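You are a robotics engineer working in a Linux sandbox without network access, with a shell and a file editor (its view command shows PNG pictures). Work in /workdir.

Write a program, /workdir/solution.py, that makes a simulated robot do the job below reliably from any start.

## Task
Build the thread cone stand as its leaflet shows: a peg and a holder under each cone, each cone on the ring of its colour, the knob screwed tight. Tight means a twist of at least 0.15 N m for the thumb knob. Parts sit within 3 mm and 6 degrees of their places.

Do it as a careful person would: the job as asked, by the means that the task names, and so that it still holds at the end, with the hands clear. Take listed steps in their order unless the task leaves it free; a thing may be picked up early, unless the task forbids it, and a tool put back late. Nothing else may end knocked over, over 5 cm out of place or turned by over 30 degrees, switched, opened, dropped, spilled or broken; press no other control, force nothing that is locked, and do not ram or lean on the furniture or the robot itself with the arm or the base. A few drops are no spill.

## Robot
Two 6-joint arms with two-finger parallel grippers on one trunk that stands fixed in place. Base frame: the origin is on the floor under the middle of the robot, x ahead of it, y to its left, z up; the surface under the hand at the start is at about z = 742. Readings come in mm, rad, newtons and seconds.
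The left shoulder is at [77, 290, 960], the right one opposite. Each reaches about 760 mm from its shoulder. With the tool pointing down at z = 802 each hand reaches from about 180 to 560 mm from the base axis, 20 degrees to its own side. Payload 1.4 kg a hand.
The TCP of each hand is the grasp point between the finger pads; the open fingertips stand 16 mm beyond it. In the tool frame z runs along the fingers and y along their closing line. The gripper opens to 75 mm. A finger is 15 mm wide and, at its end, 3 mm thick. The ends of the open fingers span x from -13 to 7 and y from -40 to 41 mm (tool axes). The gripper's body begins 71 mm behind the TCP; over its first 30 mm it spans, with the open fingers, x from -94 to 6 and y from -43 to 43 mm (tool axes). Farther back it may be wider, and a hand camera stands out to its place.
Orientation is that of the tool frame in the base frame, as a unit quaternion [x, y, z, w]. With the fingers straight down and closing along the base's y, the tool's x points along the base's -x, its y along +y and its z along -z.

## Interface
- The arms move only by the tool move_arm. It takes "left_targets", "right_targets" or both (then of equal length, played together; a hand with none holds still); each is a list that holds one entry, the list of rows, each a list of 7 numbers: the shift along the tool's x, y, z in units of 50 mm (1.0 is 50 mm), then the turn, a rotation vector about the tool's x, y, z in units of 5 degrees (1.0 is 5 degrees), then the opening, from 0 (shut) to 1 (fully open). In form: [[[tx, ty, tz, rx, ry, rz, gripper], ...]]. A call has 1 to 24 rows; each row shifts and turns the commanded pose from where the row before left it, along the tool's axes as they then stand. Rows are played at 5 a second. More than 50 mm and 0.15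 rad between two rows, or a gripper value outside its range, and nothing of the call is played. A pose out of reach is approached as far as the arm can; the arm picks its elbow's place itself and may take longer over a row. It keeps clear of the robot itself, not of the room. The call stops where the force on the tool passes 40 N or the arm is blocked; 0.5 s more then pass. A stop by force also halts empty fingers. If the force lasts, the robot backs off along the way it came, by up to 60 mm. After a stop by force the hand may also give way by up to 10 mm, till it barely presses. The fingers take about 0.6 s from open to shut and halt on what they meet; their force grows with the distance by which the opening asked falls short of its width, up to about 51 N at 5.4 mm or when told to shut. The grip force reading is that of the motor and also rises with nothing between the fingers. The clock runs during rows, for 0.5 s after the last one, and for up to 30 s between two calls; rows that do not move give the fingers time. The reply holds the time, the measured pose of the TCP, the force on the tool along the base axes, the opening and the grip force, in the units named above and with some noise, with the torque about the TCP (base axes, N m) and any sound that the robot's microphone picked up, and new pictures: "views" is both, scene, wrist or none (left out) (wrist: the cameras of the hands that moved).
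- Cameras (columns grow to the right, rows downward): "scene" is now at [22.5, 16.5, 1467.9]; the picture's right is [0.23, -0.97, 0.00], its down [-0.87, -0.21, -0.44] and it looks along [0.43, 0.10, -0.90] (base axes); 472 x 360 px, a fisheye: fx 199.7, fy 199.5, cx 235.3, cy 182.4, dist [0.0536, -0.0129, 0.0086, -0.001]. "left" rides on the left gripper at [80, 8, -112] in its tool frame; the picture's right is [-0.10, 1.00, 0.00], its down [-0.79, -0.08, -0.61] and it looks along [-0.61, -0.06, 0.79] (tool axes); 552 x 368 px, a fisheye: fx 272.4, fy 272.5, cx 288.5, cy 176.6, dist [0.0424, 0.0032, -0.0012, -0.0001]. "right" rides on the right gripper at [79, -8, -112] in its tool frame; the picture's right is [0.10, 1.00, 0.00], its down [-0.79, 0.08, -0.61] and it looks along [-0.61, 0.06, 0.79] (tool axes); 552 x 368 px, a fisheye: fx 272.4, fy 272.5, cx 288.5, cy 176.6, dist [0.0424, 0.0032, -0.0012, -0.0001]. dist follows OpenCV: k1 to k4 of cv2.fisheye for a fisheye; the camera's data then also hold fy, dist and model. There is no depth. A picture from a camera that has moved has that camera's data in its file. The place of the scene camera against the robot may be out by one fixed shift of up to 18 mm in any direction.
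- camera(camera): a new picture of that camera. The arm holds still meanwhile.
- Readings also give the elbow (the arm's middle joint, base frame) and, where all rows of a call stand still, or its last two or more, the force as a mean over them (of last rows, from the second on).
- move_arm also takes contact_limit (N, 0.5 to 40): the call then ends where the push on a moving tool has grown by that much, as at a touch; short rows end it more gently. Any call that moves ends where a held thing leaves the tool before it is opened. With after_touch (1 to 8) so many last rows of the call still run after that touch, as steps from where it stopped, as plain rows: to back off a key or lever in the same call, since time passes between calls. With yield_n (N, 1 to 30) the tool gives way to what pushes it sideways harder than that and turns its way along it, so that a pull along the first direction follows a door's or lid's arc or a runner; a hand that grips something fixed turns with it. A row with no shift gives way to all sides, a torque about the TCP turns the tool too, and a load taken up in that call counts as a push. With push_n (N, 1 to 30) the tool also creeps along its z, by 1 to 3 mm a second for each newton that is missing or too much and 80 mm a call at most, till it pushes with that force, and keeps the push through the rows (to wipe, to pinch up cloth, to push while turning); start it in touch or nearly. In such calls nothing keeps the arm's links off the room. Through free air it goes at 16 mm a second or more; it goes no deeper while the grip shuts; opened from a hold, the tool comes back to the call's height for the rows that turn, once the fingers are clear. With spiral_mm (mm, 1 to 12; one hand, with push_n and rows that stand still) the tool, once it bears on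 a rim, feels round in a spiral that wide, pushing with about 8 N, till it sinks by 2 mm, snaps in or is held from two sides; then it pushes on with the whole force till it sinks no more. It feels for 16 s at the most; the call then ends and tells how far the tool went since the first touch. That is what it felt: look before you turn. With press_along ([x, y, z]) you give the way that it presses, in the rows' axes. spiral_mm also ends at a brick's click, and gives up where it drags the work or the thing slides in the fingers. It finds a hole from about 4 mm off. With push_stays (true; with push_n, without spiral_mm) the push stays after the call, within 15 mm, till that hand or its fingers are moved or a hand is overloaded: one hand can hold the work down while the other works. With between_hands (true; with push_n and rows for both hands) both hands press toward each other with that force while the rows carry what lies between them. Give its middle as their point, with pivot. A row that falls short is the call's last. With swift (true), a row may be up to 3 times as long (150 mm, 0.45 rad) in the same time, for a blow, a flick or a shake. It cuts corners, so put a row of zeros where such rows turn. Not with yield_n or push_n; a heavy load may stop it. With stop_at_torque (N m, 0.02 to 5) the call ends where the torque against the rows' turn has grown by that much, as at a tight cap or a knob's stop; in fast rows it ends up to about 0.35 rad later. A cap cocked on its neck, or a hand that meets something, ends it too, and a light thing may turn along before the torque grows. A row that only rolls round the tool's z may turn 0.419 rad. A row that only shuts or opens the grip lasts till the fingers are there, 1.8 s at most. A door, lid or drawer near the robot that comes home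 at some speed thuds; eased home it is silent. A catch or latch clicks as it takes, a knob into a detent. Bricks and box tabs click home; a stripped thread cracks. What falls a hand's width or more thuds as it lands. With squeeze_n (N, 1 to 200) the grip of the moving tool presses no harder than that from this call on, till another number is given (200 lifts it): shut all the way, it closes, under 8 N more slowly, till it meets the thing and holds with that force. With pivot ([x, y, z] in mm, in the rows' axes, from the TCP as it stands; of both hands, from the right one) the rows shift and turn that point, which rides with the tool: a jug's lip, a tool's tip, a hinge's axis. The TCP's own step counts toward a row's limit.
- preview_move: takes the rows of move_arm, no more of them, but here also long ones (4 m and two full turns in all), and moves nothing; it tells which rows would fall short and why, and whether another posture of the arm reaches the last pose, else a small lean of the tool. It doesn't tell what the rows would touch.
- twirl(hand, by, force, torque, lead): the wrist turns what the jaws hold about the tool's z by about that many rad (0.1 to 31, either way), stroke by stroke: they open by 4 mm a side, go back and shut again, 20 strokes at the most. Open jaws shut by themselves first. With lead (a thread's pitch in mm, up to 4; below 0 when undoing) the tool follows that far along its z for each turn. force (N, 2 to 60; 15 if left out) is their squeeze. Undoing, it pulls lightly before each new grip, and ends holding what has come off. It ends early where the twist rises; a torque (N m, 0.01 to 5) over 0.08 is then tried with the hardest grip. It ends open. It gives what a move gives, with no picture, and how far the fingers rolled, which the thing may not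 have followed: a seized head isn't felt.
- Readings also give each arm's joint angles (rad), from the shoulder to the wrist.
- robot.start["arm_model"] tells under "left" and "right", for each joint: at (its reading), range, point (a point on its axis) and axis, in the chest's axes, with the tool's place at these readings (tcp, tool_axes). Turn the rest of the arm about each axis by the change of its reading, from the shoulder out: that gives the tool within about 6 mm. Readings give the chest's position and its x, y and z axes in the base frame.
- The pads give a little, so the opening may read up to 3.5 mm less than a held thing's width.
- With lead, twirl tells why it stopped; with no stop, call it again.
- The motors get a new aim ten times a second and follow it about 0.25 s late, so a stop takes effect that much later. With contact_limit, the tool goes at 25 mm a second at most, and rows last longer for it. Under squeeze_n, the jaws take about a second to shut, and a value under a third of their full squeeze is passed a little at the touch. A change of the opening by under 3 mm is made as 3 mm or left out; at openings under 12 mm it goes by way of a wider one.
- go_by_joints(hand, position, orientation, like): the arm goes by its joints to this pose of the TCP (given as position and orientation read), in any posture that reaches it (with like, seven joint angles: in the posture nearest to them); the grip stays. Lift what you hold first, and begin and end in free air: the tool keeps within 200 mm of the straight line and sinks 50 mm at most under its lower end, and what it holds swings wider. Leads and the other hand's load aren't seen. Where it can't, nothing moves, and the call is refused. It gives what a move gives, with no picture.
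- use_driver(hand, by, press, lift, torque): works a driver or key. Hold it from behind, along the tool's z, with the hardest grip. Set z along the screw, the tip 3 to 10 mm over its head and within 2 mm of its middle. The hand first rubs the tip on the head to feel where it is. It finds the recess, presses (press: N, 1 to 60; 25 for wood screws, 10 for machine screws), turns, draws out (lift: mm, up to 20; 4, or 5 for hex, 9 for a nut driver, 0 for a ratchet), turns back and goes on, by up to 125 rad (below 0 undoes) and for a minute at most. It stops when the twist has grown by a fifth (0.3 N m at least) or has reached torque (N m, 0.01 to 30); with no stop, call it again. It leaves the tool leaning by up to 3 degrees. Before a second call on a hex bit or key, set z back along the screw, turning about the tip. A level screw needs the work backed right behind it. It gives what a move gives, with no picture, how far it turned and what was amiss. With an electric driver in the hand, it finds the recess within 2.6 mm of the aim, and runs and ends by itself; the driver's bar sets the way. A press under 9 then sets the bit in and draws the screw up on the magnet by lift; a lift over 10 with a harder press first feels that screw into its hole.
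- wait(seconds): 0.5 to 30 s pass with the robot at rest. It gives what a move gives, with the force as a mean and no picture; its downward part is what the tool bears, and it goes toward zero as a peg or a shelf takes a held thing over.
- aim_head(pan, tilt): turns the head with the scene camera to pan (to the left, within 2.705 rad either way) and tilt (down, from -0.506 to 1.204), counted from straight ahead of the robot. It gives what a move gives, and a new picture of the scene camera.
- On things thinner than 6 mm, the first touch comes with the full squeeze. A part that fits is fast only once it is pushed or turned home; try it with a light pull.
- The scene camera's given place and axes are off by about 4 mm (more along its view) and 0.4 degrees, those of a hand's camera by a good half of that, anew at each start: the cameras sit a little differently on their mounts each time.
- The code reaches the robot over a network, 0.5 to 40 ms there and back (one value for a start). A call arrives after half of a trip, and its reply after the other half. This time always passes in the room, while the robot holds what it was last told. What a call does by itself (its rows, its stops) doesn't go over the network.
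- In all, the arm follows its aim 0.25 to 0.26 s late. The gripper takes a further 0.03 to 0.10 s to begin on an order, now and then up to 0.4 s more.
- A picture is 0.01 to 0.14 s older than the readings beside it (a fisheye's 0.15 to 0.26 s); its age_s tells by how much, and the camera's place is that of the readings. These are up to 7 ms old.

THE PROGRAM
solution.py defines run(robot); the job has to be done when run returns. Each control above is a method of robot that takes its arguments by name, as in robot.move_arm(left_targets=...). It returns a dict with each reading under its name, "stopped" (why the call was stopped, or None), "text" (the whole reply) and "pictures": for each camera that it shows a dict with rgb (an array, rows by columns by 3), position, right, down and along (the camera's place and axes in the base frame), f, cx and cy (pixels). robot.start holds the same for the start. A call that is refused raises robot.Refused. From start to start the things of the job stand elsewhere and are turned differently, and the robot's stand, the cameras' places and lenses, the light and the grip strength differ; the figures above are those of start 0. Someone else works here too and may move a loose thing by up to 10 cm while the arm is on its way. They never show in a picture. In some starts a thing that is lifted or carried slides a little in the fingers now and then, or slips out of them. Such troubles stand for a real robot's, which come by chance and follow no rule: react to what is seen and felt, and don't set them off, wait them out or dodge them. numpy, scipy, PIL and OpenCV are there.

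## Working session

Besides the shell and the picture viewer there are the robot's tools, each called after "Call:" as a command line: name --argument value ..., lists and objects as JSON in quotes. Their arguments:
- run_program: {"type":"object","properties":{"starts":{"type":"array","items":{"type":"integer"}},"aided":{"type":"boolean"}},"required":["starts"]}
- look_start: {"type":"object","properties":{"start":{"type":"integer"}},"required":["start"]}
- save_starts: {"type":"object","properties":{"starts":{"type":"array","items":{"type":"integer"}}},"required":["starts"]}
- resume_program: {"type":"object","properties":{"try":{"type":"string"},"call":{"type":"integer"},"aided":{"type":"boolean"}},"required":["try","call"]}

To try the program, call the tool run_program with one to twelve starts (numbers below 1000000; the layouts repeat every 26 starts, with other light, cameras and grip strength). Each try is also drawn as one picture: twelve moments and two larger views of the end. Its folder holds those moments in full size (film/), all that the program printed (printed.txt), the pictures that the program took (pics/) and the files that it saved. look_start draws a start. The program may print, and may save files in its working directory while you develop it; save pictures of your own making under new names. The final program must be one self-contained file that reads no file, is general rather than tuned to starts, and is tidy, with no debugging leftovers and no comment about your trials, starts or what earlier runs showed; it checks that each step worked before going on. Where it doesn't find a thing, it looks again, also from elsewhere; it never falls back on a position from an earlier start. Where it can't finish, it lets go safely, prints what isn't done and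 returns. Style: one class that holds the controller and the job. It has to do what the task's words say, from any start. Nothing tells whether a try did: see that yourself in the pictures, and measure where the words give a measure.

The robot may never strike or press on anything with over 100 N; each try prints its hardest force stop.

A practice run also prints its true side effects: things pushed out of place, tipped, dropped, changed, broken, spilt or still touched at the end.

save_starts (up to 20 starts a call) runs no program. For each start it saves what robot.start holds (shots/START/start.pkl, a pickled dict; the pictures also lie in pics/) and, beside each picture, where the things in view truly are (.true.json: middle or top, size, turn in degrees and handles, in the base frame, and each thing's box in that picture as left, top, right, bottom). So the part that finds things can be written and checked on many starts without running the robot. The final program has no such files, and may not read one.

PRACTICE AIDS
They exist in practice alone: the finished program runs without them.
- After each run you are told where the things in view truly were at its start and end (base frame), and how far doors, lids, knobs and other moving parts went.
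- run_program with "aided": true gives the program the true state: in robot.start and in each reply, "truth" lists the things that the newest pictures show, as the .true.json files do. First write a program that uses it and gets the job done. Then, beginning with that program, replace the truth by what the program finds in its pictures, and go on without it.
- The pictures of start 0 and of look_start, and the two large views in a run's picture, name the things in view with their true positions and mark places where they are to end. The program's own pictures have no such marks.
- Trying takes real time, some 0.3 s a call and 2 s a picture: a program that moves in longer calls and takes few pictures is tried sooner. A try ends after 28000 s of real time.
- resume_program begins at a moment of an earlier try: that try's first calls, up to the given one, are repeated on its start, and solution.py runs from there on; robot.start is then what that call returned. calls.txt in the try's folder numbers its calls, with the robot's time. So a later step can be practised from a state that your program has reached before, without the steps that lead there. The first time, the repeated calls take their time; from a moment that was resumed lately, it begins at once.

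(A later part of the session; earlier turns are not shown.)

```bash
cd /workdir; cat src/a_geom.py src/b_parts.py
```

```text
"""Build the thread cone stand in its leaflet's order: pegs, mast, holders, cones, cross, knob.

Lengths are in mm, angles in rad, forces in N. A pose is a 4 x 4 matrix in the robot's base frame; a part's own
frame has its origin in the middle of its foot and z along its axis.
"""
from types import SimpleNamespace as Record

import cv2
import numpy as np
from scipy.ndimage import uniform_filter1d
from scipy.optimize import least_squares, linear_sum_assignment
from scipy.sparse.csgraph import dijkstra
from scipy.spatial import ConvexHull
from scipy.spatial.transform import Rotation

X, Y, Z = np.eye(3)


# ---------------------------------------------------------------------------------------------------- geometry

def unit(v):
    return v / np.maximum(np.linalg.norm(v, axis=-1, keepdims=True), 1e-9)


def shift(v):
    """Poses that move by v."""
    v = np.asarray(v, float)
    pose = np.tile(np.eye(4), v.shape[:-1] + (1, 1))
    pose[..., :3, 3] = v
    return pose


def turn(axis, angle=1.0):
    """Poses that turn by the rotation vectors angle * axis."""
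    v = np.asarray(angle, float)[..., None] * axis
    pose = shift(0 * v)
    pose[..., :3, :3] = Rotation.from_rotvec(v.reshape(-1, 3)).as_matrix().reshape(v.shape + (3,))
    return pose


def inverse(pose):
    return np.linalg.inv(pose)


def origin(pose):
    return pose[..., :3, 3]


def carry(pose, points):
    """Points given in a pose's frame, seen from outside it."""
    return np.asarray(points, float) @ np.swapaxes(pose[..., :3, :3], -1, -2) + (
        origin(pose)[..., None, :] if pose.ndim > 2 else origin(pose))


def rotation_vector(pose):
    return Rotation.from_matrix(pose[..., :3, :3].reshape(-1, 3, 3)).as_rotvec().reshape(pose.shape[:-2] + (3,))


def about(point, motion):
    """A motion whose turning takes place about the point."""
    return shift(point) @ motion @ shift(-np.asarray(point))


def heading(pose):
    return np.arctan2(pose[1, 0], pose[0, 0])


# ---------------------------------------------------------------------------------------------------- the robot

JOINT_LOW = np.array([-2.583, -1.535, 0.55, -1.535, 0.035, -2.059])
JOINT_HIGH = np.array([3.019, 2.059, 3.054, 1.535, 3.106, 2.059])
STIFFNESS = np.array([80, 80, 80, 10, 10, 10]) * 1e3  # of the joints, N mm per rad
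FLEX = 0.06  # how much more a joint gives under a load than its motor shows
UPPER_ARM, FOREARM, FOREARM_BEND, WRIST_LINK = 264.0, 252.25, 0.2402, 74.0
HAND_OFFSET = np.array([44.0, 0.0, 166.3])
POINTING_DOWN = np.array([0.0, 0.3, 1.5, 1.34, 1.57, 0.0])
PARKED = np.array([-1.3, -0.3, 1.7, 1.3, 1.57, 0.0])
LOOKOUTS = np.array([[-0.25, 0.2, 1.25, 1.33, 1.7, -1.7], [0.35, 0.27, 1.37, 1.35, 1.95, -1.75], [0.2, 0.15, 1.4, 1.35, 1.35, -0.05],
                     [0.55, 0.05, 1.57, 1.33, 1.2, 1.0], [0.7, 0.23, 1.37, 1.3, 1.15, 0.9]])
FULL_GAP = 75.0


def chain(arm, q):
    """The tool's pose, and the middles of shoulder, elbow, wrist and swivel, at the joint angles q."""
    side, q = arm.side, np.asarray(q, float)
    yaw, pitch = side * q[..., 0], q[..., 1] + q[..., 2] + q[..., 3]
    outward = np.stack([np.cos(yaw), np.sin(yaw), 0 * yaw], -1)
    points = [20 * outward]
    for length, angle in ((UPPER_ARM, q[..., 1]), (FOREARM, q[..., 1] + q[..., 2] - FOREARM_BEND),
                          (WRIST_LINK, pitch)):
        points.append(points[-1] + length * (outward * np.sin(angle)[..., None] + Z * np.cos(angle)[..., None]))
    axes = turn(Z, yaw) @ turn(Y, pitch) @ turn(X, side * (q[..., 4] - np.pi / 2)) @ turn(Z, side * q[..., 5])
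    return arm.root @ shift(points[-1]) @ axes @ shift(HAND_OFFSET), [carry(arm.root, point) for point in points]


def tool_at(arm, q):
    return chain(arm, q)[0]


def joints_for(arm, tool):
    """The joint angles that put the tool at these poses; the elbow comes out straight where they are too far."""
    side, tool = arm.side, inverse(arm.root) @ tool
    swivel = origin(tool @ shift(-HAND_OFFSET))
    yaw = np.arctan2(swivel[..., 1], swivel[..., 0])
    axes = turn(Z, -yaw) @ tool
    pitch = np.arctan2(axes[..., 0, 2], axes[..., 2, 2]) % (2 * np.pi)
    out = np.hypot(swivel[..., 0], swivel[..., 1]) - 20 - WRIST_LINK * np.sin(pitch)
    up = swivel[..., 2] - WRIST_LINK * np.cos(pitch)
    bend = np.arccos(np.clip((out ** 2 + up ** 2 - UPPER_ARM ** 2 - FOREARM ** 2) / (2 * UPPER_ARM * FOREARM), -1, 1))
    lift = np.arctan2(out, up) - np.arctan2(FOREARM * np.sin(bend), UPPER_ARM + FOREARM * np.cos(bend))
    return np.stack([side * yaw, lift, bend + FOREARM_BEND, pitch - lift - bend - FOREARM_BEND,
                     np.pi / 2 + side * np.arcsin(np.clip(-axes[..., 1, 2], -1, 1)),
                     side * np.arctan2(axes[..., 1, 0], axes[..., 1, 1])], -1)


def misread(arm, q):
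    """How far the joints lie from their readings: by their offsets, and by a small step that shifts the tool."""
    step = (joints_for(arm, shift(0.01 * arm.drift) @ tool_at(arm, q)) - q) / 0.01
    return arm.offsets + step / np.maximum(np.abs(step).max(-1, keepdims=True) / 0.13, 1)


def joint_room(arm, q):
    """How far the nearest joint, or its reading, is from the end of its range."""
    both = np.array([q, q - misread(arm, q)])
    return np.minimum(both - JOINT_LOW, JOINT_HIGH - both).min((0, -1))


def joint_give(arm, q, point, force, torque=(0, 0, 0)):
    """How far the soft joints' aims must lie beyond q for the tool to exert a force at a point, and a torque."""
    motions = tool_at(arm, q + 1e-5 * np.eye(6)) @ inverse(tool_at(arm, q))
    moves = carry(motions, [point])[:, 0] - point
    return (moves @ force + rotation_vector(motions) @ torque) / 1e-5 / STIFFNESS


def sag(arm, q):
    """How far the joints bend under the hand's weight, unseen by their motors."""
    return joint_give(arm, q, carry(tool_at(arm, q), [-30, 0, -100]), -Z) * [0, 1.6, 0.6, 0.7, 1.1, 1.1]


def hand_balls(gap):
    """Balls (x, y, z, radius) that fill the hand, in the tool's frame. The fingertips come first."""
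    balls = []
    for z, radius, xs in ((13, 3, (-3, 4)), (4, 4.5, (-11, -4, 3)), (-8, 6, (-21, -10, 1)), (-21, 8, (-31, -16, -1)),
                          (-36, 10.5, (-48, -26, -4)), (-52, 13, (-83, -57, -31, -6))):
        balls += [(x, side * (gap / 2 + radius), z, radius) for x in xs for side in (-1, 1)]
    balls += [(x, y, -78, 16) for x in (-80, -56, -32, -8) for y in (-28, 0, 28)]
    balls += [(-44, 0, z, 32) for z in (-105, -135, -165)]
    balls += [(x, 0, -122, 9) for x in (-4, 14, 32, 50, 66)] + [(87, 0, -121, 24)]
    return np.array(balls, float)


FINGERTIP_BALLS = 10


def arm_balls(arm, q, in_hand):
    """Middles and radii of balls that fill hand and arm at the joint angles q; those of the hand come first."""
    tool, (shoulder, elbow, wrist, swivel) = chain(arm, q)
    motor = unit(np.cross(swivel - wrist, np.cross(Z, shoulder - origin(arm.root))))
    links = [(swivel + 60 * motor, 36), (swivel, 36), (wrist, 42)]
    links += [(wrist + share * (elbow - wrist), 48) for share in (0.25, 0.5, 0.75, 1)]
    links += [(elbow + share * (shoulder - elbow), 50) for share in (0.3, 0.6, 1)]
    middles = np.concatenate([carry(tool, in_hand[:, :3]), np.stack([middle for middle, _ in links], -2)], -2)
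    return middles, np.r_[in_hand[:, 3], [radius for _, radius in links]]


# ---------------------------------------------------------------------------------------------------- the things

def solid(tint, frame, half, corners, slope=None):
    """A convex piece of a thing: its faces and edges for the cameras, its half sizes for keeping clear."""
    corners = carry(frame, corners)
    hull = ConvexHull(corners)
    edges = np.array([[*np.delete(hull.simplices[a], k), a, b] for a, others in enumerate(hull.neighbors)
                      for k, b in enumerate(others) if a < b and hull.equations[a, :3] @ hull.equations[b, :3] < 0.9999])
    return Record(tint=tint, frame=frame, half=np.array(half), slope=slope, corners=corners, ends=corners[edges[:, :2]],
                  sides=hull.equations[edges[:, 2:]], faces=np.unique(hull.equations.round(5), axis=0), flat=False)


def drum(tint, *profile, at=(0, 0), facets=32):
    """A round piece; its profile is given as (height, radius) from the foot up."""
    heights, radii = np.transpose(profile)
    middle, ring = (heights[0] + heights[-1]) / 2, turn(Z, np.arange(facets) * 2 * np.pi / facets)[:, :3, 0]
    corners = np.vstack([radius * ring + (height - middle) * Z for height, radius in profile])
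    slope = (np.diff(radii) / np.diff(heights))[np.diff(heights).argmax()]
    radius = (radii - slope * (heights - middle)).max()
    return solid(tint, shift([*at, middle]), [radius, radius, heights[-1] - middle], corners, slope)


def slab(tint, low, high, length, width=None, angle=0.0, at=(0, 0), lean=0.0):
    half = np.array([length, width or length, high - low]) / 2
    corners = np.array([(x, y, z) for x in (-1, 1) for y in (-1, 1) for z in (-1, 1)]) * half
    return solid(tint, shift([*at, low + half[2]]) @ turn(Z, angle) @ turn(Y, lean), half, corners)


def disc(tint, height, radius):
    """A round face or the mouth of a hole, which shows only from above."""
    piece = drum(tint, (height - 10, radius), (height, radius))
    rim = (piece.sides[..., 2] > 0.9).any(1)
    piece.ends, piece.sides, piece.flat = piece.ends[rim], piece.sides[rim], True
    piece.sides[piece.sides[..., 2] < 0.9] *= [100, 100, 0, 1e6]
    return piece


def edge_marks(pieces, end_weight):
    """Short steps along all edges of a shape: middle, step, the two faces that meet there, weight, piece's number."""
    spacing = np.ptp(pieces[0].corners, axis=0).max() ** 0.5 / 2.5
    marks = []
    for number, piece in enumerate(pieces):
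        for (a, b), sides in zip(piece.ends, piece.sides):
            count = int(np.linalg.norm(b - a) / spacing) + 1 if piece.tint else 0
            weight = end_weight if np.isclose(a[2], b[2]) else 1
            marks += [(a + (k + 0.5) * (b - a) / count, (b - a) / count, sides, weight, number) for k in range(count)]
    return [np.array(values) for values in zip(*marks)]


def distance(piece, points):
    """How far points, given in a piece's own frame, lie outside it."""
    beyond = np.abs(points) - piece.half
    if piece.slope is not None:
        radius = piece.half[0] + piece.slope * np.clip(points[..., 2], -piece.half[2], piece.half[2])
        beyond = np.stack([np.hypot(points[..., 0], points[..., 1]) - radius, beyond[..., 2]], -1)
    return np.linalg.norm(np.maximum(beyond, 0), axis=-1) + np.minimum(beyond.max(-1), 0)


RINGS = {"blue": (-52, 52), "green": (52, 52), "red": (-52, -52), "yellow": (52, -52)}
RING_RADIUS, BASE_TOP = 33.62, 26.0
RACK_SLOTS, RACK_FLOOR = (-100, -50, 0, 50, 100), 6.0
PEG_FOOT, MAST_FOOT, MAST_SHOULDER, TENON_TOP, MAST_LENGTH = 8.0, 8.0, 185.0, 202.0, 212.0

SHAPES = {
    "base": [slab("wood", 0, BASE_TOP, 200)],
    "rack": [slab("brown", 0, 26, 255, 70)],
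    "leaflet": [slab("white", -17, 282, 4, 420, at=(-25, 0), lean=0.49)],
    "peg": [drum("dowel", (0, 5), (95, 5))],
    "mast": [slab("wood", 0, MAST_SHOULDER, 18), slab("wood", MAST_SHOULDER, TENON_TOP, 12),
             drum(None, (TENON_TOP, 3), (MAST_LENGTH, 3))],
    "holder": [drum("white", (0, 21.6), (8, 21.7), (28, 18.8)), disc("white", 28, 18.5), disc("shadow", 28, 5.6)],
    "cone": [drum("thread", (7.8, 28.0), (11, 28.9), (94, 20.3), (103.5, 18)), drum("white", (103.5, 12.2), (114, 10.6))],
    "cross": [slab("black", 0, 18, 27.8)]
             + [slab("black", 0, 6, 47, 8, np.arctan2(y, x), at=(0.59 * x, 0.59 * y)) for x, y in RINGS.values()]
             + [drum("white", (0, 7.3), (8, 7.3), at=at, facets=16) for at in RINGS.values()],
    "knob": [drum("black", (3.5, 14.6), (17, 14.6), (19, 10)), drum(None, (0, 8), (3.5, 8))],
    "clutter": [slab(None, 0, 110, 2000)],
    "trunk": [slab(None, 810, 850, 250, 880, at=(38, 0)), drum(None, (860, 40), (1520, 40), at=(-35, 0))],
}
# A peg's short ends weigh more than its sides, since they alone tell how it lies lengthwise.
EDGE_MARKS = {kind: edge_marks(pieces, 4 if kind == "peg" else 1) for kind, pieces in SHAPES.items()}
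SHOULDER = drum(None, (-100, 72), (45, 72))


def hand_pieces(gap):
    """The fingers and the gripper's body as its own camera sees them, in the tool's frame."""
    levels = [(16, (-4, 6), 2), (-22, (-38, 7), 14), (-58, (-95, 7), 30)]
    fingers = [np.array([(x, side * (gap / 2 + y), z) for z, xs, thick in levels for x in xs for y in (0, thick)], float)
               for side in (-1, 1)]
    return [solid(None, np.eye(4), 0, corners) for corners in fingers] + [slab(None, -140, -60, 100, 80, at=(-44, 0))]


def column(radius, low, high, count):
    return [(0, 0, z, radius) for z in np.linspace(low, high, count)]


# For each kind of part:
#   height, width  its length, and its width where it is gripped
#   sides          how many ways round it can be gripped and set down (a round part counts as many)
#   rests          the angles, in degrees from upright, at which it can lie on a table
#   grip           the height on its axis that is gripped, and how far beyond the TCP the fingers touch it
#   squeeze        the grip force
#   onto           the fitted part that it is aimed at, where that can stand a little off its place
#   foot           its foot's height in the finished stand
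#   entry          how far above that place it meets what it goes into or onto
#   clear          how far above that place it is free of all that
#   lean, drag     the lean with which its rim is hooked in, and the way it is then drawn along the lean
#   wobble         how far what takes it can be drawn along with it
#   sink           how far it sinks below its entry at the least, once it is in
#   push           the force that sends it home
#   balls          balls that fill it, for keeping it clear while it is carried
KINDS = {
    "peg": Record(height=95, width=10, sides=24, rests=[90], grip=(73, 0), squeeze=200,
                  onto=None, foot=PEG_FOOT, entry=18, clear=18, lean=0.22, drag=5.5, wobble=0, sink=8, push=30,
                  balls=column(6, 6, 89, 9)),
    "mast": Record(height=212, width=18, sides=4, rests=[90], grip=(160, 0), squeeze=200,
                   onto=None, foot=MAST_FOOT, entry=18, clear=18, lean=0.12, drag=5.0, wobble=0, sink=8, push=15,
                   balls=column(13, 12, 200, 12)),
    "holder": Record(height=28, width=42, sides=24, rests=[0, 97, 180], grip=(16.5, 6), squeeze=200,
                     onto="peg", foot=BASE_TOP, entry=77, clear=77, lean=0.22, drag=-3.0, wobble=4, sink=8, push=10,
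                     balls=column(24, 16, 16, 1)),
    "cone": Record(height=114, width=43, sides=24, rests=[0, 96], grip=(85, 0), squeeze=20,
                   onto=None, foot=BASE_TOP, entry=28, clear=77, lean=0.0, drag=0.0, wobble=4, sink=8, push=10,
                   balls=column(33, 22, 22, 1) + column(28, 50, 90, 3)),
    "cross": Record(height=18, width=28, sides=4, rests=[0, 180], grip=(16, 8), squeeze=200,
                    onto="mast", foot=MAST_FOOT + MAST_SHOULDER, entry=17, clear=27, lean=0.12, drag=-0.5, wobble=6, sink=8, push=10,
                    balls=column(16, 12, 12, 1) + [(x * k, y * k, 9, 9) for x, y in RINGS.values() for k in (0.4, 0.6, 0.8, 1)]),
    "knob": Record(height=19, width=30, sides=24, rests=[0, 90, 180], grip=(13, 8), squeeze=200,
                   onto="cross", foot=MAST_FOOT + MAST_SHOULDER + 18, entry=9, clear=9, lean=0.22, drag=-1.5, wobble=6, sink=1.3, push=5,
                   balls=column(16, 12, 12, 1)),
}
STIFF, TIGHT = 0.11, 0.33  # readings of the twist, in N m: the knob has come down; it is tight for all the joints' friction
LIGHT_GRIP = 10  # with this the fingers slip round the knob when it has come down
MOST_MISHAPS, MOST_RELAYS = 10, 6
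TILTS = np.radians([-20, -10, 0, 10, 20, 30, 35, 40, 45, 50, 60, 65])  # of the tool against the axis of a part to be fitted
ANY_TILTS = np.r_[TILTS, np.radians([75, 90, 105, 120, 135, 150, -50, -70, -90, -110, -132])]
STEEP = 0.65  # a tool that tilts by more than this can't push hard
DRAGS = [0.8, 1.2, 1.6, 2.0, 2.2, 2.2, 2.2, 2.2]
NEAR_MISSES = [(0, 0), (-2, 0), (0, 1.5), (0, -1.5), (3, 0), (-5, 0), (0, 3), (0, -3)]  # along the drag, and across it
ROOMY, TRAVEL_ROOM, LEAST_ROOM = 30.0, 22.0, 5.0


def on_table(points, margin=0):
    """Whether the points lie over the part of the table that the arms can work on."""
    return (np.abs(points[..., 0] - 460) < 340 + margin) & (np.abs(points[..., 1]) < 640 + margin)


def open_gap(kind):
    return min(KINDS[kind].width + 24, FULL_GAP)


def hover_height(kind):
    """How far the hand rises from its grip till the fingertips are well over the part's top."""
    spec = KINDS[kind]
    return spec.height - spec.grip[0] - spec.grip[1] + 40


def grip_poses(kind, tilts):
    """The tool's poses in a part's frame, for each tilt against the part's axis and each way round."""
    spec = KINDS[kind]
    rounds = turn(Z, np.arange(spec.sides) * 2 * np.pi / spec.sides)
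    return rounds @ (shift(spec.grip[0] * Z) @ turn(Y, np.pi - tilts) @ shift(-spec.grip[1] * Z))[:, None]


def stroke(possible):
    """The first and the number of the longest run of possible ways round, going clockwise."""
    runs = [np.argmin(np.r_[np.roll(possible[::-1], first + 1), False]) for first in range(len(possible))]
    return np.argmax(runs), max(runs)


def new_thing(kind, pose=None, colour=None):
    """The pose is None while a thing is missing. A part that is started has a seat, and stands proud of it till home."""
    return Record(kind=kind, colour=colour, pieces=SHAPES[kind], marks=EDGE_MARKS[kind], pose=pose,
                  seat=None, proud=0.0, home=False, tries=0, relays=0)


def corners(thing):
    return np.vstack([piece.corners for piece in thing.pieces] + [0 * Z])


def middle(thing):
    return carry(thing.pose, (corners(thing).min(0) + corners(thing).max(0)) / 2)


def lowest(thing, pose):
    return carry(pose, corners(thing))[:, 2].min()


def leeway(thing):
    """How far off a first guess of a thing's place may be."""
    return np.ptp(thing.pieces[0].corners, axis=0).max() ** 0.5


def room_at(points, things):
    """How far the points lie outside the nearest of the things."""
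    return np.min([distance(piece, carry(inverse(thing.pose @ piece.frame), points))
                   for thing in things for piece in thing.pieces], 0)


def resting_poses(thing, fallen):
    """The ways in which a thing can rest on a floor, with its middle over the origin."""
    for tip in KINDS[thing.kind].rests if fallen else [0]:
        points = carry(turn(Y, np.radians(tip)), corners(thing))
        yield shift(-np.r_[(points.min(0) + points.max(0))[:2] / 2, points[:, 2].min()]) @ turn(Y, np.radians(tip))


def name(part):
    return f"{part.colour} cone" if part.colour else part.kind
```

```bash
cd /workdir; cat src/c_vision.py
```

```text
# ---------------------------------------------------------------------------------------------------- seeing

# How each ring differs from the wood round it, in log(red / green) and log(green / blue).
RING_HUES = {"blue": (-0.74, -1.0), "green": (-0.85, 0.15), "red": (0.85, -0.39), "yellow": (-0.14, 0.83)}


def camera_pose(picture):
    axes = Rotation.from_matrix(np.array([picture["right"], picture["down"], picture["along"]], float).T)
    return shift(picture["position"]) @ turn(axes.as_rotvec())


def new_view(picture, pose, hands=()):
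    """A picture with its lens and pose; tone holds log(red / green), log(green / blue) and log brightness."""
    rgb = cv2.GaussianBlur(picture["rgb"].astype(np.float32), (0, 0), 0.6)
    mix = np.array([[1, -1, 0], [0, 1, -1], [1 / 3, 1 / 3, 1 / 3]], np.float32).T
    view = Record(pose=pose, colours=rgb @ mix, tone=np.log(rgb + 8) @ mix, layers={}, hands=list(hands),
                  focal=np.array([picture["f"], picture["fy"]]), centre=np.array([picture["cx"], picture["cy"]]),
                  lens=np.r_[picture["dist"][::-1], 1])
    view.rgb = picture["rgb"]  #dbg
    view.cells = rays(view, np.mgrid[0.5:rgb.shape[1]:2, 0.5:rgb.shape[0]:2].T)
    return view


def project(view, points, pose=None):
    local = carry(inverse(view.pose if pose is None else pose), points)
    off = np.hypot(local[..., 0], local[..., 1]) + 1e-9
    angle = np.minimum(np.arctan2(off, local[..., 2]), 1.5)
    return view.centre + view.focal * local[..., :2] * (angle * np.polyval(view.lens, angle ** 2) / off)[..., None]


def rays(view, pixels):
    flat = (np.asarray(pixels, float) - view.centre) / view.focal
    angle = bent = np.linalg.norm(flat, axis=-1) + 1e-9
    for _ in range(6):
        angle = bent / np.polyval(view.lens, angle ** 2)
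    local = np.concatenate([flat * (np.sin(angle) / bent)[..., None], np.cos(angle)[..., None]], -1)
    return local @ view.pose[:3, :3].T


def sample(image, pixels):
    flat = np.asarray(pixels, np.float32).reshape(-1, 2)
    padded = np.vstack([flat, np.zeros((1024 - len(flat) % 1024, 2), np.float32)]).reshape(-1, 1024, 2)
    values = cv2.remap(image, padded, None, cv2.INTER_LINEAR, borderMode=cv2.BORDER_REPLICATE)
    return values.reshape((-1,) + image.shape[2:])[:len(flat)].reshape(np.shape(pixels)[:-1] + image.shape[2:])


def at_cells(cells, pixels):
    index = np.clip((pixels + 0.5) // 2, 0, np.array(cells.shape[1::-1]) - 1).astype(int)
    return cells[index[..., 1], index[..., 0]]


def in_picture(view, pixels, margin=3):
    half = np.array(view.tone.shape[1::-1]) / 2 - 0.5
    off = np.abs(pixels - half) + margin
    return np.all(off < half, -1) & (np.linalg.norm(off / view.focal, axis=-1) < 1.09)


def ring_marks(count=48):
    """Points along the middle of the base's rings, the outward direction there, and what to weigh the tone by."""
    outward = turn(Z, np.arange(count) * 2 * np.pi / count)[:, :3, 0]
    points = np.vstack([np.r_[at, BASE_TOP] + RING_RADIUS * outward for at in RINGS.values()])
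    hues = np.repeat([(*RING_HUES[colour], 0) for colour in RINGS], count, 0)
    return points, np.tile(outward, (len(RINGS), 1)), hues / (hues ** 2).sum(1, keepdims=True)


def ring_scores(view, cameras):
    """How well the rings show, for each of many camera poses in the base's frame."""
    points, outward, hues = (marks[::3] for marks in ring_marks())
    pixels = project(view, np.vstack([points, points - 6.5 * outward, points + 6.5 * outward]), cameras)
    pixels = pixels.reshape(len(cameras), 3, -1, 2)
    strength = (sample(view.tone, pixels) * hues).sum(-1)
    return (np.clip(strength[:, 0] - strength[:, 1:].max(1), 0, 0.7) * in_picture(view, pixels[:, 0])).mean(1)


def turned_to_rings(view, pose):
    """Of the four poses that give the base the same outline, the one that puts each ring's colour in its place."""
    poses, (points, _, hues) = pose @ turn(Z, np.arange(4) * np.pi / 2), ring_marks()
    return poses[(sample(view.tone, project(view, points, inverse(poses) @ view.pose)) * hues).sum((1, 2)).argmax()]


def solve(misfit, start, **options):
    """The unknowns, near the start, with the least misfit."""
    return start + least_squares(lambda step: misfit(start + step), 0 * start, **options).x


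def fit_rings(view, camera, expected, spreads):
    """Refine a camera's pose in the base's frame from the rings. Returns it with the share of the rings seen.

    It is taken to differ from the expected pose by a nudge of about spreads.
    """
    points, outward, hues = ring_marks()
    for reach in (7, 3, 2):
        steps = np.arange(-reach - 7, reach + 7.01, 0.25)
        pixels = project(view, points[:, None] + steps[:, None] * outward[:, None], camera[None])
        strength = (sample(view.tone, pixels) * hues[:, None]).sum(-1)
        smooth = uniform_filter1d(strength, 17, axis=1)
        ridge = smooth[:, 24:-24] - np.maximum(smooth[:, :-48], smooth[:, 48:])
        window = ridge.argmax(1)[:, None] + np.arange(49)
        profile = np.take_along_axis(strength, window, 1)
        before, after = profile[:, :5].mean(1), profile[:, -5:].mean(1)
        seen = (ridge.max(1) > 0.4) & in_picture(view, pixels).all(1) & (np.abs(before - after) < 0.3)
        if seen.sum() < 12:
            return camera, 0.0
        profile = profile - np.linspace(before, after, 49).T
        weight = np.clip(profile / np.maximum(profile.max(1, keepdims=True), 1e-3) - 0.25, 1e-6, 0.5)
        found = project(view, points + np.average(steps[window], 1, weight)[:, None] * outward, camera)[seen]
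        along = unit(project(view, points + np.cross(Z, outward), camera) - project(view, points, camera))[seen]
        across = along[:, ::-1] * [-1, 1]

        def misfit(x):
            return np.r_[0.5 * x, ((project(view, points[seen], nudge(x * spreads) @ expected) - found) * across).sum(1)]

        so_far = camera @ inverse(expected)
        x = solve(misfit, np.r_[origin(so_far), np.degrees(rotation_vector(so_far))] / spreads, loss="cauchy", f_scale=0.5)
        camera = nudge(x * spreads) @ expected
    return camera, (np.abs(misfit(x)[6:]) < 0.7).sum() / len(points)


def nudge(x):
    """A small motion: three shifts in mm, then three turns in degrees."""
    return shift(x[..., :3]) @ turn(np.radians(x[..., 3:]))


def grid(*axes):
    return np.stack(np.meshgrid(*axes, indexing="ij"), -1).reshape(-1, len(axes))


def depths(eye, sights, things):
    """How far off each line of sight meets one of the things; endless where it meets none."""
    result = np.full(sights.shape[:-1], np.inf)
    for thing in things:
        start, ways = carry(inverse(thing.pose), eye), sights @ thing.pose[:3, :3]
        for piece in thing.pieces:
            away = piece.corners.mean(0) - start
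            beside = away @ away - ((piece.corners - start - away) ** 2).sum(1).max()
            near = ways @ away >= (np.sqrt(beside) if beside > 0 else -np.inf)
            toward = piece.faces[:, :3] @ ways[near].T + 1e-9
            meets = -(piece.faces @ np.r_[start, 1])[:, None] / toward
            enter, leave = np.where(toward < 0, meets, 0).max(0), np.where(toward > 0, meets, np.inf).min(0)
            result[near] = np.minimum(result[near], np.where(enter < leave, enter, np.inf))
    return result


def depth_map(view, things):
    """For each cell of 2 x 2 pixels, how far off the nearest of the things, or the camera's own hand, is."""
    things = things + view.hands
    keys = [(thing.kind, thing.pose.tobytes()) for thing in things]
    view.layers.update({key: depths(origin(view.pose), view.cells, [thing])
                        for key, thing in zip(keys, things) if key not in view.layers})
    return np.min([view.layers[key] for key in keys], 0)


def on_level(view, height):
    """Where each cell's line of sight comes down to a height."""
    return origin(view.pose) + view.cells * (height - view.pose[2, 3]) / np.minimum(view.cells[..., 2:], -1e-3)


# What things look like against the table's top: the middle of their tone, and its spread.
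TINTS = {
    "table": ((0, 0, -0.1), (0.035, 0.035, 0.25)),
    "white": ((0.15, -0.05, 0.4), (0.06, 0.07, 0.33)),
    "black": ((0.11, -0.09, -0.9), (0.07, 0.08, 0.36)),
    "shadow": ((0.17, -0.02, -0.6), (0.1, 0.12, 0.5)),
    "wood": ((0.37, 0.25, 0.0), (0.07, 0.1, 0.4)),
    "dowel": ((0.45, 0.35, -0.2), (0.1, 0.15, 0.4)),
    "brown": ((0.32, 0.07, -0.55), (0.07, 0.08, 0.35)),
    "blue": ((-0.19, -0.56, -0.45), (0.12, 0.15, 0.4)),
    "green": ((-0.36, 0.29, -0.5), (0.12, 0.12, 0.4)),
    "red": ((0.98, -0.06, -0.55), (0.22, 0.18, 0.4)),
    "yellow": ((0.31, 0.89, -0.15), (0.11, 0.2, 0.4)),
}
HAND_SHADE = (-15, 0, -20)  # round this point in the tool's frame, things look much darker
SURE, FOUND, GONE = 0.8, 0.45, 0.3  # shares of a thing's outline that are borne out


def likeness(tones, tints):
    """From 0 to 1: whether these tones are of their tints, rather than of the table or of anything else."""
    own, table = (np.exp(-0.5 * (((tones - tint[..., 0, :]) / tint[..., 1, :]) ** 2).sum(-1))
                  for tint in (np.asarray(tints), np.array(TINTS["table"])))
    return own / (own + table + 0.02)


def tints_of(thing):
    return [thing.colour if piece.tint == "thread" else piece.tint for piece in thing.pieces]


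def blob_shares(cells):
    """For each cell that is set, a weight that gives all blobs of some size the same in sum."""
    _, labels, stats, _ = cv2.connectedComponentsWithStats(cells.astype(np.uint8))
    inward = np.minimum(cv2.distanceTransform(cells.astype(np.uint8), cv2.DIST_L2, 3)[cells], 4) ** 2
    return inward / np.bincount(labels[cells], inward)[labels[cells]] * np.minimum(stats[labels[cells], 4] / 30, 1) ** 2


def outline(view, thing, poses):
    """Points of the outline that a thing has in a view, for each of many poses."""
    points, steps, sides, weights, pieces = thing.marks
    eye = origin(view.pose)
    facing = np.moveaxis(sides @ (inverse(poses) @ np.r_[eye, 1]).T, -1, 0) > 0
    which, mark = np.nonzero(facing[..., 0] != facing[..., 1])
    points = np.einsum("nij,nj->ni", poses[which, :3, :3], points[mark]) + origin(poses)[which]
    steps, bulges = (np.einsum("nij,nj->ni", poses[which, :3, :3], v[mark]) for v in (steps, sides[..., :3].sum(1)))
    outward = np.cross(steps, unit(points - eye))
    away = np.linalg.norm(points - eye, axis=1)
    tints = np.array([TINTS[tint or "table"] for tint in tints_of(thing)])[pieces[mark]]
    for hand in view.hands:
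        shade = np.exp(-(np.linalg.norm(points - carry(hand.pose, HAND_SHADE), axis=1) / 45) ** 4)
        tints[:, 1] *= 1 + shade[:, None] * [1.5, 1.5, 3]
    return Record(which=which, points=points, away=away, pixel=away / view.focal[0], piece=pieces[mark],
                  length=np.linalg.norm(outward, axis=1), outward=unit(outward * (outward * bulges).sum(1)[:, None]),
                  tints=tints, weight=weights[mark], depth=np.array([piece.half.min() for piece in thing.pieces])[pieces[mark]])


def match(views, hidden, thing, poses, reach=0):
    """For each pose: the share of the outline that is shown, the share of that which is borne out to within reach
    (score), and the evidence that all of it gives for this pose against the others.

    hidden holds each view's depth map of all the other things. Near views count for more than far ones.
    """
    sums = []
    for view, others in zip(views, hidden):
        line = outline(view, thing, poses)
        wide = np.maximum(reach, 1.5 * line.pixel)
        inner = project(view, line.points - np.minimum(wide, line.depth)[:, None] * line.outward)
        outer = project(view, line.points + wide[:, None] * line.outward)
        shown = in_picture(view, outer)
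        shown &= np.minimum(at_cells(others, inner), at_cells(others, outer)) > line.away - 4 - 2 * wide
        inside, outside = sample(view.tone, inner), sample(view.tone, outer)
        borne_out = likeness(inside, line.tints) * np.minimum((((inside - outside) / [0.13, 0.13, 0.35]) ** 2).sum(1), 1)
        weight = line.weight * line.length / line.pixel / line.pixel.mean()
        sums.append([np.bincount(line.which, share * weight, len(poses)) for share in (1, shown, shown * borne_out)])
    whole, in_sight, borne_out = np.swapaxes(sums, 0, 1)
    return Record(score=borne_out.sum(0) / (0.9 * in_sight.sum(0) + 0.1 * whole.max(0)), shown=(in_sight / whole).max(0),
                  evidence=(borne_out - GONE * in_sight).sum(0) / (in_sight.sum(0) + 0.1 * whole.max(0)).mean())


def likely_poses(views, hidden, thing, rest, spots, spin, random):
    """The few places, at or near the spots and turned by up to spin, at which a thing at rest suits the views best."""
    tried = np.c_[spots, random.uniform(-spin, spin, len(spots))]
    for spread in (1.2, 0.7, 0):
        poses = shift(tried[:, :3]) @ turn(Z, tried[:, 3]) @ rest
        scores, best = match(views, hidden, thing, poses, 0.7 * leeway(thing)).score, []
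        while len(best) < (20 if spread else 4) and scores.max() > 0.15:
            best.append(scores.argmax())
            scores[np.linalg.norm((tried - tried[best[-1]]) * [1, 1, 0, 50 * spread], axis=1) < 3 * leeway(thing)] = 0
        if not best or not spread:
            return poses[best]
        steps = random.normal(size=(15, len(best), 4)) * spread * [leeway(thing), leeway(thing), 0, 0.2]
        tried = np.vstack([tried[best], *(tried[best] + steps)])


def find_edges(view, thing, pose, others, reach):
    """Outline points with an edge within reach (pixels), the planes through eye and edge, and their weights."""
    line, eye = outline(view, thing, pose[None]), origin(view.pose)
    steps = np.arange(-reach - 2, reach + 2.01, 0.25)
    pixels = project(view, line.points[:, None] + np.outer(line.pixel, steps)[..., None] * line.outward[:, None], view.pose[None])
    beside = [unit(line.points + k * line.pixel[:, None] * line.outward - eye) for k in (1, 3, -2)]
    shown = np.array([piece.flat for piece in thing.pieces])[line.piece]
    shown |= np.isinf(depths(eye, beside[0], [Record(pose=pose, pieces=thing.pieces)]))
    shown &= in_picture(view, pixels).all(1)
    shown &= depths(eye, np.array(beside), others).min(0) > line.away - 2 - 6 * line.pixel
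    colours = sample(view.colours, pixels)
    slope = np.linalg.norm(colours[:, 10:-6] - colours[:, 6:-10], axis=-1)
    alike = likeness(sample(view.tone, pixels), line.tints[:, None])
    merit = np.sqrt(slope) * (0.1 + alike[:, :-16]) * (1.5 - alike[:, 16:]) * (1 - 0.3 * (steps[8:-8] / reach) ** 2)
    peaks = (slope >= np.roll(slope, 1, 1)) & (slope >= np.roll(slope, -1, 1))
    peaks[:, [0, -1]] = False
    best = (merit * peaks).argmax(1)
    top = slope[np.arange(len(best)), best]
    weight = np.maximum(slope - 0.7 * top[:, None], 1e-9) * (np.abs(np.arange(slope.shape[1]) - best[:, None]) <= 5)
    offset = np.average(np.broadcast_to(steps[8:-8], slope.shape), 1, weight) * line.pixel
    keep = shown & (best > 0)
    sights = unit(line.points + offset[:, None] * line.outward - eye)
    normals = unit(line.outward - sights * (line.outward * sights).sum(1)[:, None])
    trust = np.sqrt(line.weight * np.minimum(line.length / line.pixel, 6) / 6) * np.minimum(top / 6, 1)
    return carry(inverse(pose), line.points[keep]), (normals / line.pixel[:, None])[keep], trust[keep]


def nudged(thing, frame, x):
    """A thing's pose after nudges that are given in a frame."""
    return frame @ nudge(x) @ inverse(frame) @ thing.pose


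def seek(views, hidden, thing, frame, spreads):
    """The nudge, about spreads wide, with which a thing's outline suits the views best."""
    random, tried, scale = np.random.default_rng(0), np.zeros((1, 6)), 1.0
    while True:
        reach, count = 0.7 * scale * spreads[:3].max(), 120 if scale < 1 else 400
        tried = np.vstack([tried, random.choice(tried, count) + random.normal(size=(count, 6)) * scale * spreads])
        scores = match(views, hidden, thing, nudged(thing, frame, tried), reach).evidence
        scores -= 0.004 * ((tried / (spreads + 1e-9)) ** 2).sum(1)
        tried, scale = tried[np.argsort(-scores)[:12]], 0.65 * scale
        if reach < 1:
            return tried[0]


def locate(views, thing, others, frame, spreads):
    """As seek, then fitted to the pictures' edges: the pose, with what match says of it."""
    hidden, spreads = [depth_map(view, others) for view in views], np.asarray(spreads, float)

    def posed(y):
        return nudged(thing, frame, y[:6] * spreads)

    def misfit(y):
        """The last of the unknowns is how much all edges seem to lie outward."""
        gaps = np.concatenate([trust * (((carry(posed(y), points) - origin(view.pose)) * normals).sum(1) + 0.3 * y[6])
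                               for view, (points, normals, trust) in zip(views, edges)])
        return np.r_[y, np.sign(gaps) * np.sqrt(np.log1p((gaps / 0.6) ** 2))]

    y = np.r_[seek(views, hidden, thing, frame, spreads) / (spreads + 1e-9), 0]
    for reach in (4, 2.5, 2):
        edges = [find_edges(view, thing, posed(y), others + view.hands, reach) for view in views]
        y = solve(misfit, y, max_nfev=10)
    found = match(views, hidden, thing, posed(y)[None], 2.0)
    return Record(pose=posed(y), score=found.score[0], shown=found.shown[0])


def fit_arm(arm, readings, cameras, target):
    """What an arm's readings are off by, from where its camera was at these joint readings, looking at a target."""
    spreads = np.array([0.5, 0.5, 0.5, 3, 1.5, 2.5, 15, 15, 15, 0.3, 1, 0.7, 2.5, 2.5, 3, 0.25, 0.25, 0.25, 3, 3, 3])
    targets, bent = carry(inverse(cameras), [target]), np.array([q + sag(arm, q) for q in readings])

    def model(x):
        x = x * spreads
        offsets = np.radians(x[:6])
        undone = origin(tool_at(arm, POINTING_DOWN) - tool_at(arm, POINTING_DOWN + offsets))
        return Record(side=arm.side, offsets=offsets, drift=undone + x[18:], root=arm.given.root @ nudge(x[6:12]),
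                      mount=arm.given.mount @ nudge(x[12:18]))

    def misfit(x):
        tried = model(x)
        errors = inverse(cameras) @ tool_at(tried, bent + misread(tried, readings)) @ tried.mount
        return np.r_[x, (carry(errors, targets) - targets).ravel() / 0.55, np.degrees(rotation_vector(errors)).ravel() / 0.12]

    x = solve(misfit, 0 * spreads, loss="soft_l1", f_scale=2)
    return model(x), np.sqrt(np.mean(misfit(x)[len(spreads):] ** 2))
```

```bash
cd /workdir; cat src/d_motion.py
```

```text
# ---------------------------------------------------------------------------------------------------- the job

class ConeStandJob:
    """Drives the robot through the leaflet's steps. A step that goes wrong raises RuntimeError and is tried anew."""

    def __init__(self, robot):
        self.robot = robot
        self.reading = robot.start
        self.random = np.random.default_rng(0)
        self.arms = [self.new_arm("left", -1), self.new_arm("right", 1)]
        self.trunk = new_thing("trunk", np.eye(4))
        self.base, self.leaflet, self.rack = new_thing("base"), new_thing("leaflet"), new_thing("rack")
        self.things = [self.trunk, self.base, self.leaflet, self.rack]
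        self.things += [new_thing("cone", colour=colour) for colour in RINGS]
        self.things += [new_thing(kind) for kind in ["mast"] + ["peg"] * 4 + ["cross"] + ["holder"] * 4 + ["knob"]]
        self.table = 742.0
        self.table_tones = {}
        self.foreseen = []
        self.held = self.errand = None

    # ------------------------------------------------------------------------------------------------ moving

    def new_arm(self, name, side):
        """An arm as its readings have it (given), and as it is found to be (root, offsets, drift, camera mount)."""
        root = shift([60, -300 * side, 960])
        arm = Record(name=name, side=side, given=Record(side=side, root=root), root=root, offsets=np.zeros(6),
                     drift=np.zeros(3), lag=np.zeros(6), gap=FULL_GAP, astray=False)
        arm.aim = self.read_tool(arm)
        arm.mount = arm.given.mount = inverse(arm.aim) @ camera_pose(self.reading["pictures"][name])
        return arm

    def other(self, arm):
        return self.arms[arm is self.arms[0]]

    def read_tool(self, arm):
        axes = Rotation.from_quat(self.reading[arm.name + "_orientation"]).as_rotvec()
        return shift(self.reading[arm.name + "_position"]) @ turn(axes)

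    def joints(self, arm, given=None):
        """The true joint angles now, or those that go with a pose in the terms of the readings."""
        q = joints_for(arm.given, self.read_tool(arm) if given is None else given)
        return q + misread(arm, q) + sag(arm, q)

    def gap(self, arm):
        return self.reading[arm.name + "_finger_gap"]

    def holds(self, arm):
        return self.held is not None and self.held.arm is arm

    def is_parked(self, arm):
        return np.abs(self.joints(arm) - PARKED).max() < 0.15

    def aimed(self, arm):
        return self.joints(arm, arm.aim)

    def tool(self, arm):
        return tool_at(arm, self.joints(arm))

    def play(self, arm, aims=(), gap=None, hold=1, **options):
        """Send the joints' aims through these angles, a row for each. Returns why the robot stopped, if it did."""
        if gap is not None:
            arm.gap = gap
        steps = []
        for q in aims:
            unbent = read = q - sag(arm, q)
            for _ in range(5):
                read = unbent - misread(arm, read)
            target, pieces = tool_at(arm.given, read), 2
            while pieces > 1:
                rest = inverse(arm.aim) @ target
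                move, spin = origin(rest), rotation_vector(rest)
                pieces = np.ceil(max(np.linalg.norm(move) / 49, np.linalg.norm(spin) / 0.148, 0.5))
                steps.append(np.round(np.r_[move / 50, np.degrees(spin) / 5] / pieces, 3))
                arm.aim = arm.aim @ shift(steps[-1][:3] * 50) @ turn(np.radians(steps[-1][3:] * 5))
        rows = [[*step.tolist(), arm.gap / FULL_GAP] for step in steps + [np.zeros(6)] * hold]
        for first in range(0, len(rows), 24):
            self.reading = self.robot.move_arm(**{arm.name + "_targets": [rows[first:first + 24]]}, **options)
            arm.astray |= "out of reach" in self.reading["text"]
            if self.reading["stopped"]:
                arm.aim = self.read_tool(arm)
                return self.reading["stopped"]
        return None

    def move(self, arm, aims=(), gap=None, hold=1, **options):
        stopped = self.play(arm, aims, gap, hold, **options)
        if stopped:
            raise RuntimeError(f"the {arm.name} arm was stopped: {stopped}")

    def follow(self, arm, path, gap=None, speed=1.0):
        """Go through free air along a path of joint angles, easing in and out."""
        for _ in range(2):
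            corners = np.vstack([self.aimed(arm), path])
            dense = np.vstack([np.linspace(a, b, 30) for a, b in zip(corners, corners[1:])])
            steps = inverse(tool_at(arm, dense[:-1])) @ tool_at(arm, dense[1:])
            rows = np.r_[0, np.cumsum(np.max([np.linalg.norm(origin(steps), axis=1) / 45,
                                              np.linalg.norm(rotation_vector(steps), axis=1) / 0.135,
                                              np.abs(np.diff(dense, axis=0)).max(1) / 0.16], axis=0) / speed + 1e-9)]
            count = int(rows[-1] + 2.8)
            pace = np.minimum(np.minimum(np.arange(count) + 1, count - np.arange(count)) / 2.5, 1)
            marks = np.cumsum(pace) / pace.sum() * rows[-1]
            self.move(arm, np.stack([np.interp(marks, rows, column) for column in dense.T], 1), gap, hold=2)
            if not arm.astray:
                arm.lag = self.aimed(arm) - self.joints(arm)
                return
            arm.aim, arm.astray, path = self.read_tool(arm), False, corners[-1:]
        raise RuntimeError(f"the {arm.name} arm could not get where it was sent")

    def go(self, arm, goal, gap=None):
        """Take an arm to these joint angles, round all that is known and high over what may have been moved."""
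        loaded = self.holds(arm)
        width = KINDS[self.held.part.kind].width if loaded else gap or arm.gap

        def room(q):
            return self.clearance(arm, q, width, loaded, other_joints=self.joints(self.other(arm)))

        def over(q):
            tool = tool_at(arm, q)
            bottom = lowest(self.held.part, tool @ self.held.pose) if loaded else carry(tool, 16 * Z)[2]
            lifts = np.arange(self.table + 140 - bottom, 10, -20)
            raised = joints_for(arm, shift(np.outer(np.r_[lifts, 0], Z)) @ tool)
            rooms = room(raised)
            return raised[:-1][rooms[:-1] > min(rooms[-1], TRAVEL_ROOM) - 3][:1]

        off = misread(arm, self.joints(arm))
        start = np.clip(self.joints(arm), JOINT_LOW + np.maximum(off, 0) + 0.02, JOINT_HIGH + np.minimum(off, 0) - 0.02)
        stations = [start, *over(start), *over(goal), goal]
        self.follow(arm, np.vstack([self.route(arm, a, b, room) for a, b in zip(stations, stations[1:])]), gap)

    def park(self, but=None):
        for arm in self.arms:
            if arm is not but and not self.is_parked(arm):
                self.go(arm, PARKED)

    def travel(self, arm, goal, gap=None):
        """As go, with the other arm out of the way."""
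        self.park(but=arm)
        self.go(arm, goal, gap)

    def line(self, arm, target, gap=None, speed=0.5):
        """Move the tool straight to a pose, allowing for how far the joints trail their aims."""
        start = self.tool(arm)
        shares = np.linspace(0, 1, 6)[1:]
        poses = (shift(origin(start) + shares[:, None] * origin(target - start))
                 @ turn(rotation_vector(target @ inverse(start)), shares) @ turn(rotation_vector(start)))
        self.follow(arm, joints_for(arm, poses) + arm.lag, gap, speed)

    def settle(self, arm, target, tolerance=1.5):
        """Nudge the tool till the readings put it at the pose."""
        for _ in range(3):
            if np.abs(origin(target - self.tool(arm))).max() < tolerance:
                break
            self.move(arm, [self.aimed(arm) + 0.9 * (joints_for(arm, target) - self.joints(arm))])
            arm.lag = self.aimed(arm) - self.joints(arm)

    def held_pose(self):
        arm = self.held.arm
        return tool_at(arm, self.joints(arm) - FLEX * (self.aimed(arm) - self.joints(arm) - arm.lag)) @ self.held.pose

    def bear(self, steps, hold=1, **options):
        """Lead the held part through steps (pose, force at its foot[, torque]), as far as what it touches lets it."""
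        arm, aims = self.held.arm, []
        for pose, *load in steps:
            q = joints_for(arm, pose @ inverse(self.held.pose))
            aims.append(q + arm.lag + (1 + FLEX) * joint_give(arm, q, origin(pose), *load))
        return self.play(arm, aims, hold=hold, **options)

    # ------------------------------------------------------------------------------------------------ planning

    def clearance(self, arm, q, gap, loaded=False, ignore=(), other_joints=PARKED):
        """The least room round the arm at each set of joint angles, up to ROOMY; below zero where it can't go."""
        q = np.asarray(q)
        in_hand = hand_balls(gap)
        if loaded:
            balls = np.array(KINDS[self.held.part.kind].balls, float)
            in_hand = np.vstack([in_hand, np.c_[carry(self.held.pose, balls[:, :3]), balls[:, 3]]])
        result = np.minimum(joint_room(arm, q) * 300, ROOMY)
        possible = result > 0
        if not possible.any():
            return result
        middles, radii = arm_balls(arm, q[possible], in_hand)
        middles[:, :FINGERTIP_BALLS, 2] += 14
        radii = np.broadcast_to(radii, middles.shape[:2])
        room = middles[..., 2] - radii - self.table
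        for thing in self.known() + self.foreseen:
            if any(thing is other for other in ignore) or self.held and thing is self.held.part:
                continue
            for piece in thing.pieces:
                frame = thing.pose @ piece.frame
                reach = np.abs(frame[:3, :3]) @ piece.half + ROOMY + 55
                near = middles[..., 2] < frame[2, 3] + reach[2]
                for axis in (0, 1):
                    near &= np.abs(middles[..., axis] - frame[axis, 3]) < reach[axis]
                if thing.kind == "trunk":
                    near[:, -1] = False
                if near.any():
                    room[near] = np.minimum(room[near], distance(piece, carry(inverse(frame), middles[near])) - radii[near])
        count = len(in_hand)
        own = distance(SHOULDER, middles[:, :count] - origin(arm.root) - origin(SHOULDER.frame)) - radii[:, :count]
        room[:, :count] = np.minimum(room[:, :count], own)
        for ball, radius in zip(*arm_balls(self.other(arm), other_joints, np.array([(-20, 0, -40, 85), (10, 0, -125, 100)]))):
            room = np.minimum(room, np.linalg.norm(middles - ball, axis=-1) - radius - radii)
        result[possible] = np.minimum(result[possible], room.min(1))
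        return result

    def route(self, arm, start, goal, room):
        """A clear path of joint angles from start to goal: the shortest through a cloud of random stations."""
        ends = np.array([start, goal])
        end_room = room(ends)

        def is_clear(a, b, wanted):
            q = np.linspace(a, b, int(np.abs(b - a).max() / 0.03) + 2)
            slack = end_room - 3 + 60 * np.maximum(np.abs(q[:, None] - ends).max(-1) - 0.05, 0)
            return np.all(room(q) >= np.minimum(slack.min(1), wanted))

        if is_clear(start, goal, TRAVEL_ROOM):
            return ends[1:]
        for wanted, spread in ((TRAVEL_ROOM, 0.15), (TRAVEL_ROOM, 0.3), (12, 0.3), (8, 0.5)):
            shares = np.clip(self.random.uniform(-0.4, 1.4, (300, 1)), 0, 1)
            scatter = self.random.normal([0, -0.8, 0, 0, 0, 0], 1, (300, 6)) * self.random.uniform(0.3, 1.5, (300, 1))
            cloud = start + shares * (goal - start) + spread * scatter
            raised = joints_for(arm, shift(np.outer([30, 60, 100, 150, 200], Z))[:, None] @ tool_at(arm, ends))
            cloud = np.vstack([raised.reshape(-1, 6), cloud])
            nodes = np.vstack([ends, cloud[room(cloud) >= wanted][:90]])
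            lengths = np.linalg.norm((nodes[:, None] - nodes) * [1.5, 1.5, 1, 1, 1, 0.7], axis=-1) + 0.05
            lengths[0, 1] = lengths[1, 0] = np.inf
            checked = set()
            for _ in range(250):
                cost, before = dijkstra(lengths, indices=1, return_predecessors=True)
                if np.isinf(cost[0]):
                    break
                path = [0]
                while path[-1] != 1:
                    path.append(before[path[-1]])
                for a, b in zip(path, path[1:]):
                    if (a, b) not in checked and not is_clear(nodes[a], nodes[b], wanted):
                        lengths[a, b] = lengths[b, a] = np.inf
                        break
                    checked.add((a, b))
                else:
                    return nodes[path[1:]]
        raise RuntimeError(f"the {arm.name} arm has no clear way")

    def rate(self, arm, part, poses):
        """How good each row of tool poses is for handling the part: the room round the arm, less for a big twist.

        It is below zero where the room is too tight to plan on, and endlessly so where there is none.
        """
        q = joints_for(arm, poses)
        room = self.clearance(arm, q, open_gap(part.kind), ignore=[part]).min(-1)
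        score = np.minimum(room, 20) + 0.1 * room - 1.5 * np.abs(q[..., 0, 5]) - 2 * np.abs(q[..., 0, 4] - np.pi / 2)
        return np.select([room >= LEAST_ROOM, room > 0], [score + 10, score - 50], -np.inf)

    def rate_picks(self, arm, part, pose, tilts=TILTS):
        """Scores and tool poses for gripping a part at a pose, by tilt and way round."""
        tools = pose @ grip_poses(part.kind, tilts)
        too_deep = lowest(part, pose) - origin(tools @ shift(18.5 * Z))[..., 2:]
        tools = tools @ shift(-np.clip(too_deep, 0, 12) * Z)
        lifts = shift(np.outer(np.linspace(0, hover_height(part.kind), 4), Z))
        return self.rate(arm, part, lifts @ tools[:, :, None]), tools

    def rate_fits(self, arm, part, goal, grips, leaning=True):
        """Scores and lean directions for fitting a part at its goal, for tool poses given in the part's frame."""
        spec, tools = KINDS[part.kind], goal @ grips
        lifts = shift(np.outer(np.linspace(0, max(spec.clear + 20, hover_height(part.kind)), 5), Z))
        score = self.rate(arm, part, lifts @ tools[..., None, :, :])
        q = joints_for(arm, tools)
        push = np.where(tools[..., 2, 2] < -np.cos(STEEP), spec.push, min(spec.push, 10))
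        score[joint_room(arm, q + push[..., None] * [0, 0, 0.004, 0.005, 0, 0]) < 0] -= 60
        across = unit(tools[..., :3, 1] * [1, 1, 0])
        ways = np.stack([np.cross(across, Z), np.cross(Z, across)], -2)
        if spec.lean and leaning:
            leaned = shift(spec.entry * Z) @ about(origin(goal), turn(np.cross(Z, ways), spec.lean)) @ tools[..., None, :, :]
            leans = self.rate(arm, part, leaned[..., None, :, :])
            score = np.minimum(score, leans.max(-1) + 2)
            return score, np.take_along_axis(ways, leans.argmax(-1)[..., None, None], -2)[..., 0, :]
        return score, ways[..., 0, :]

    def plan(self, parts, goals):
        """For every part and goal, the best way to pick the one and fit it at the other with one hand."""
        kind, plans = parts[0].kind, {}
        handy = -0.06 * np.abs(np.degrees(TILTS) - 15) - 0.1 * np.maximum(np.degrees(TILTS) - 35, 0)
        for arm in self.arms:
            fits = [self.rate_fits(arm, parts[0], goal, grip_poses(kind, TILTS))[0].max(1) for goal in goals]
            for i, part in enumerate(parts):
                picks, tools = self.rate_picks(arm, part, part.pose)
                for j, fit in enumerate(fits):
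                    score = np.minimum(picks.max(1), fit) + 0.2 * (picks.max(1) + fit) + handy
                    k = score.argmax()
                    if np.isfinite(score[k]) and ((i, j) not in plans or score[k] > plans[i, j].score):
                        grip = inverse(part.pose) @ tools[k, picks[k].argmax()]
                        plans[i, j] = Record(score=score[k], arm=arm, part=part, grip=grip, tilt=TILTS[k])
        return plans
```

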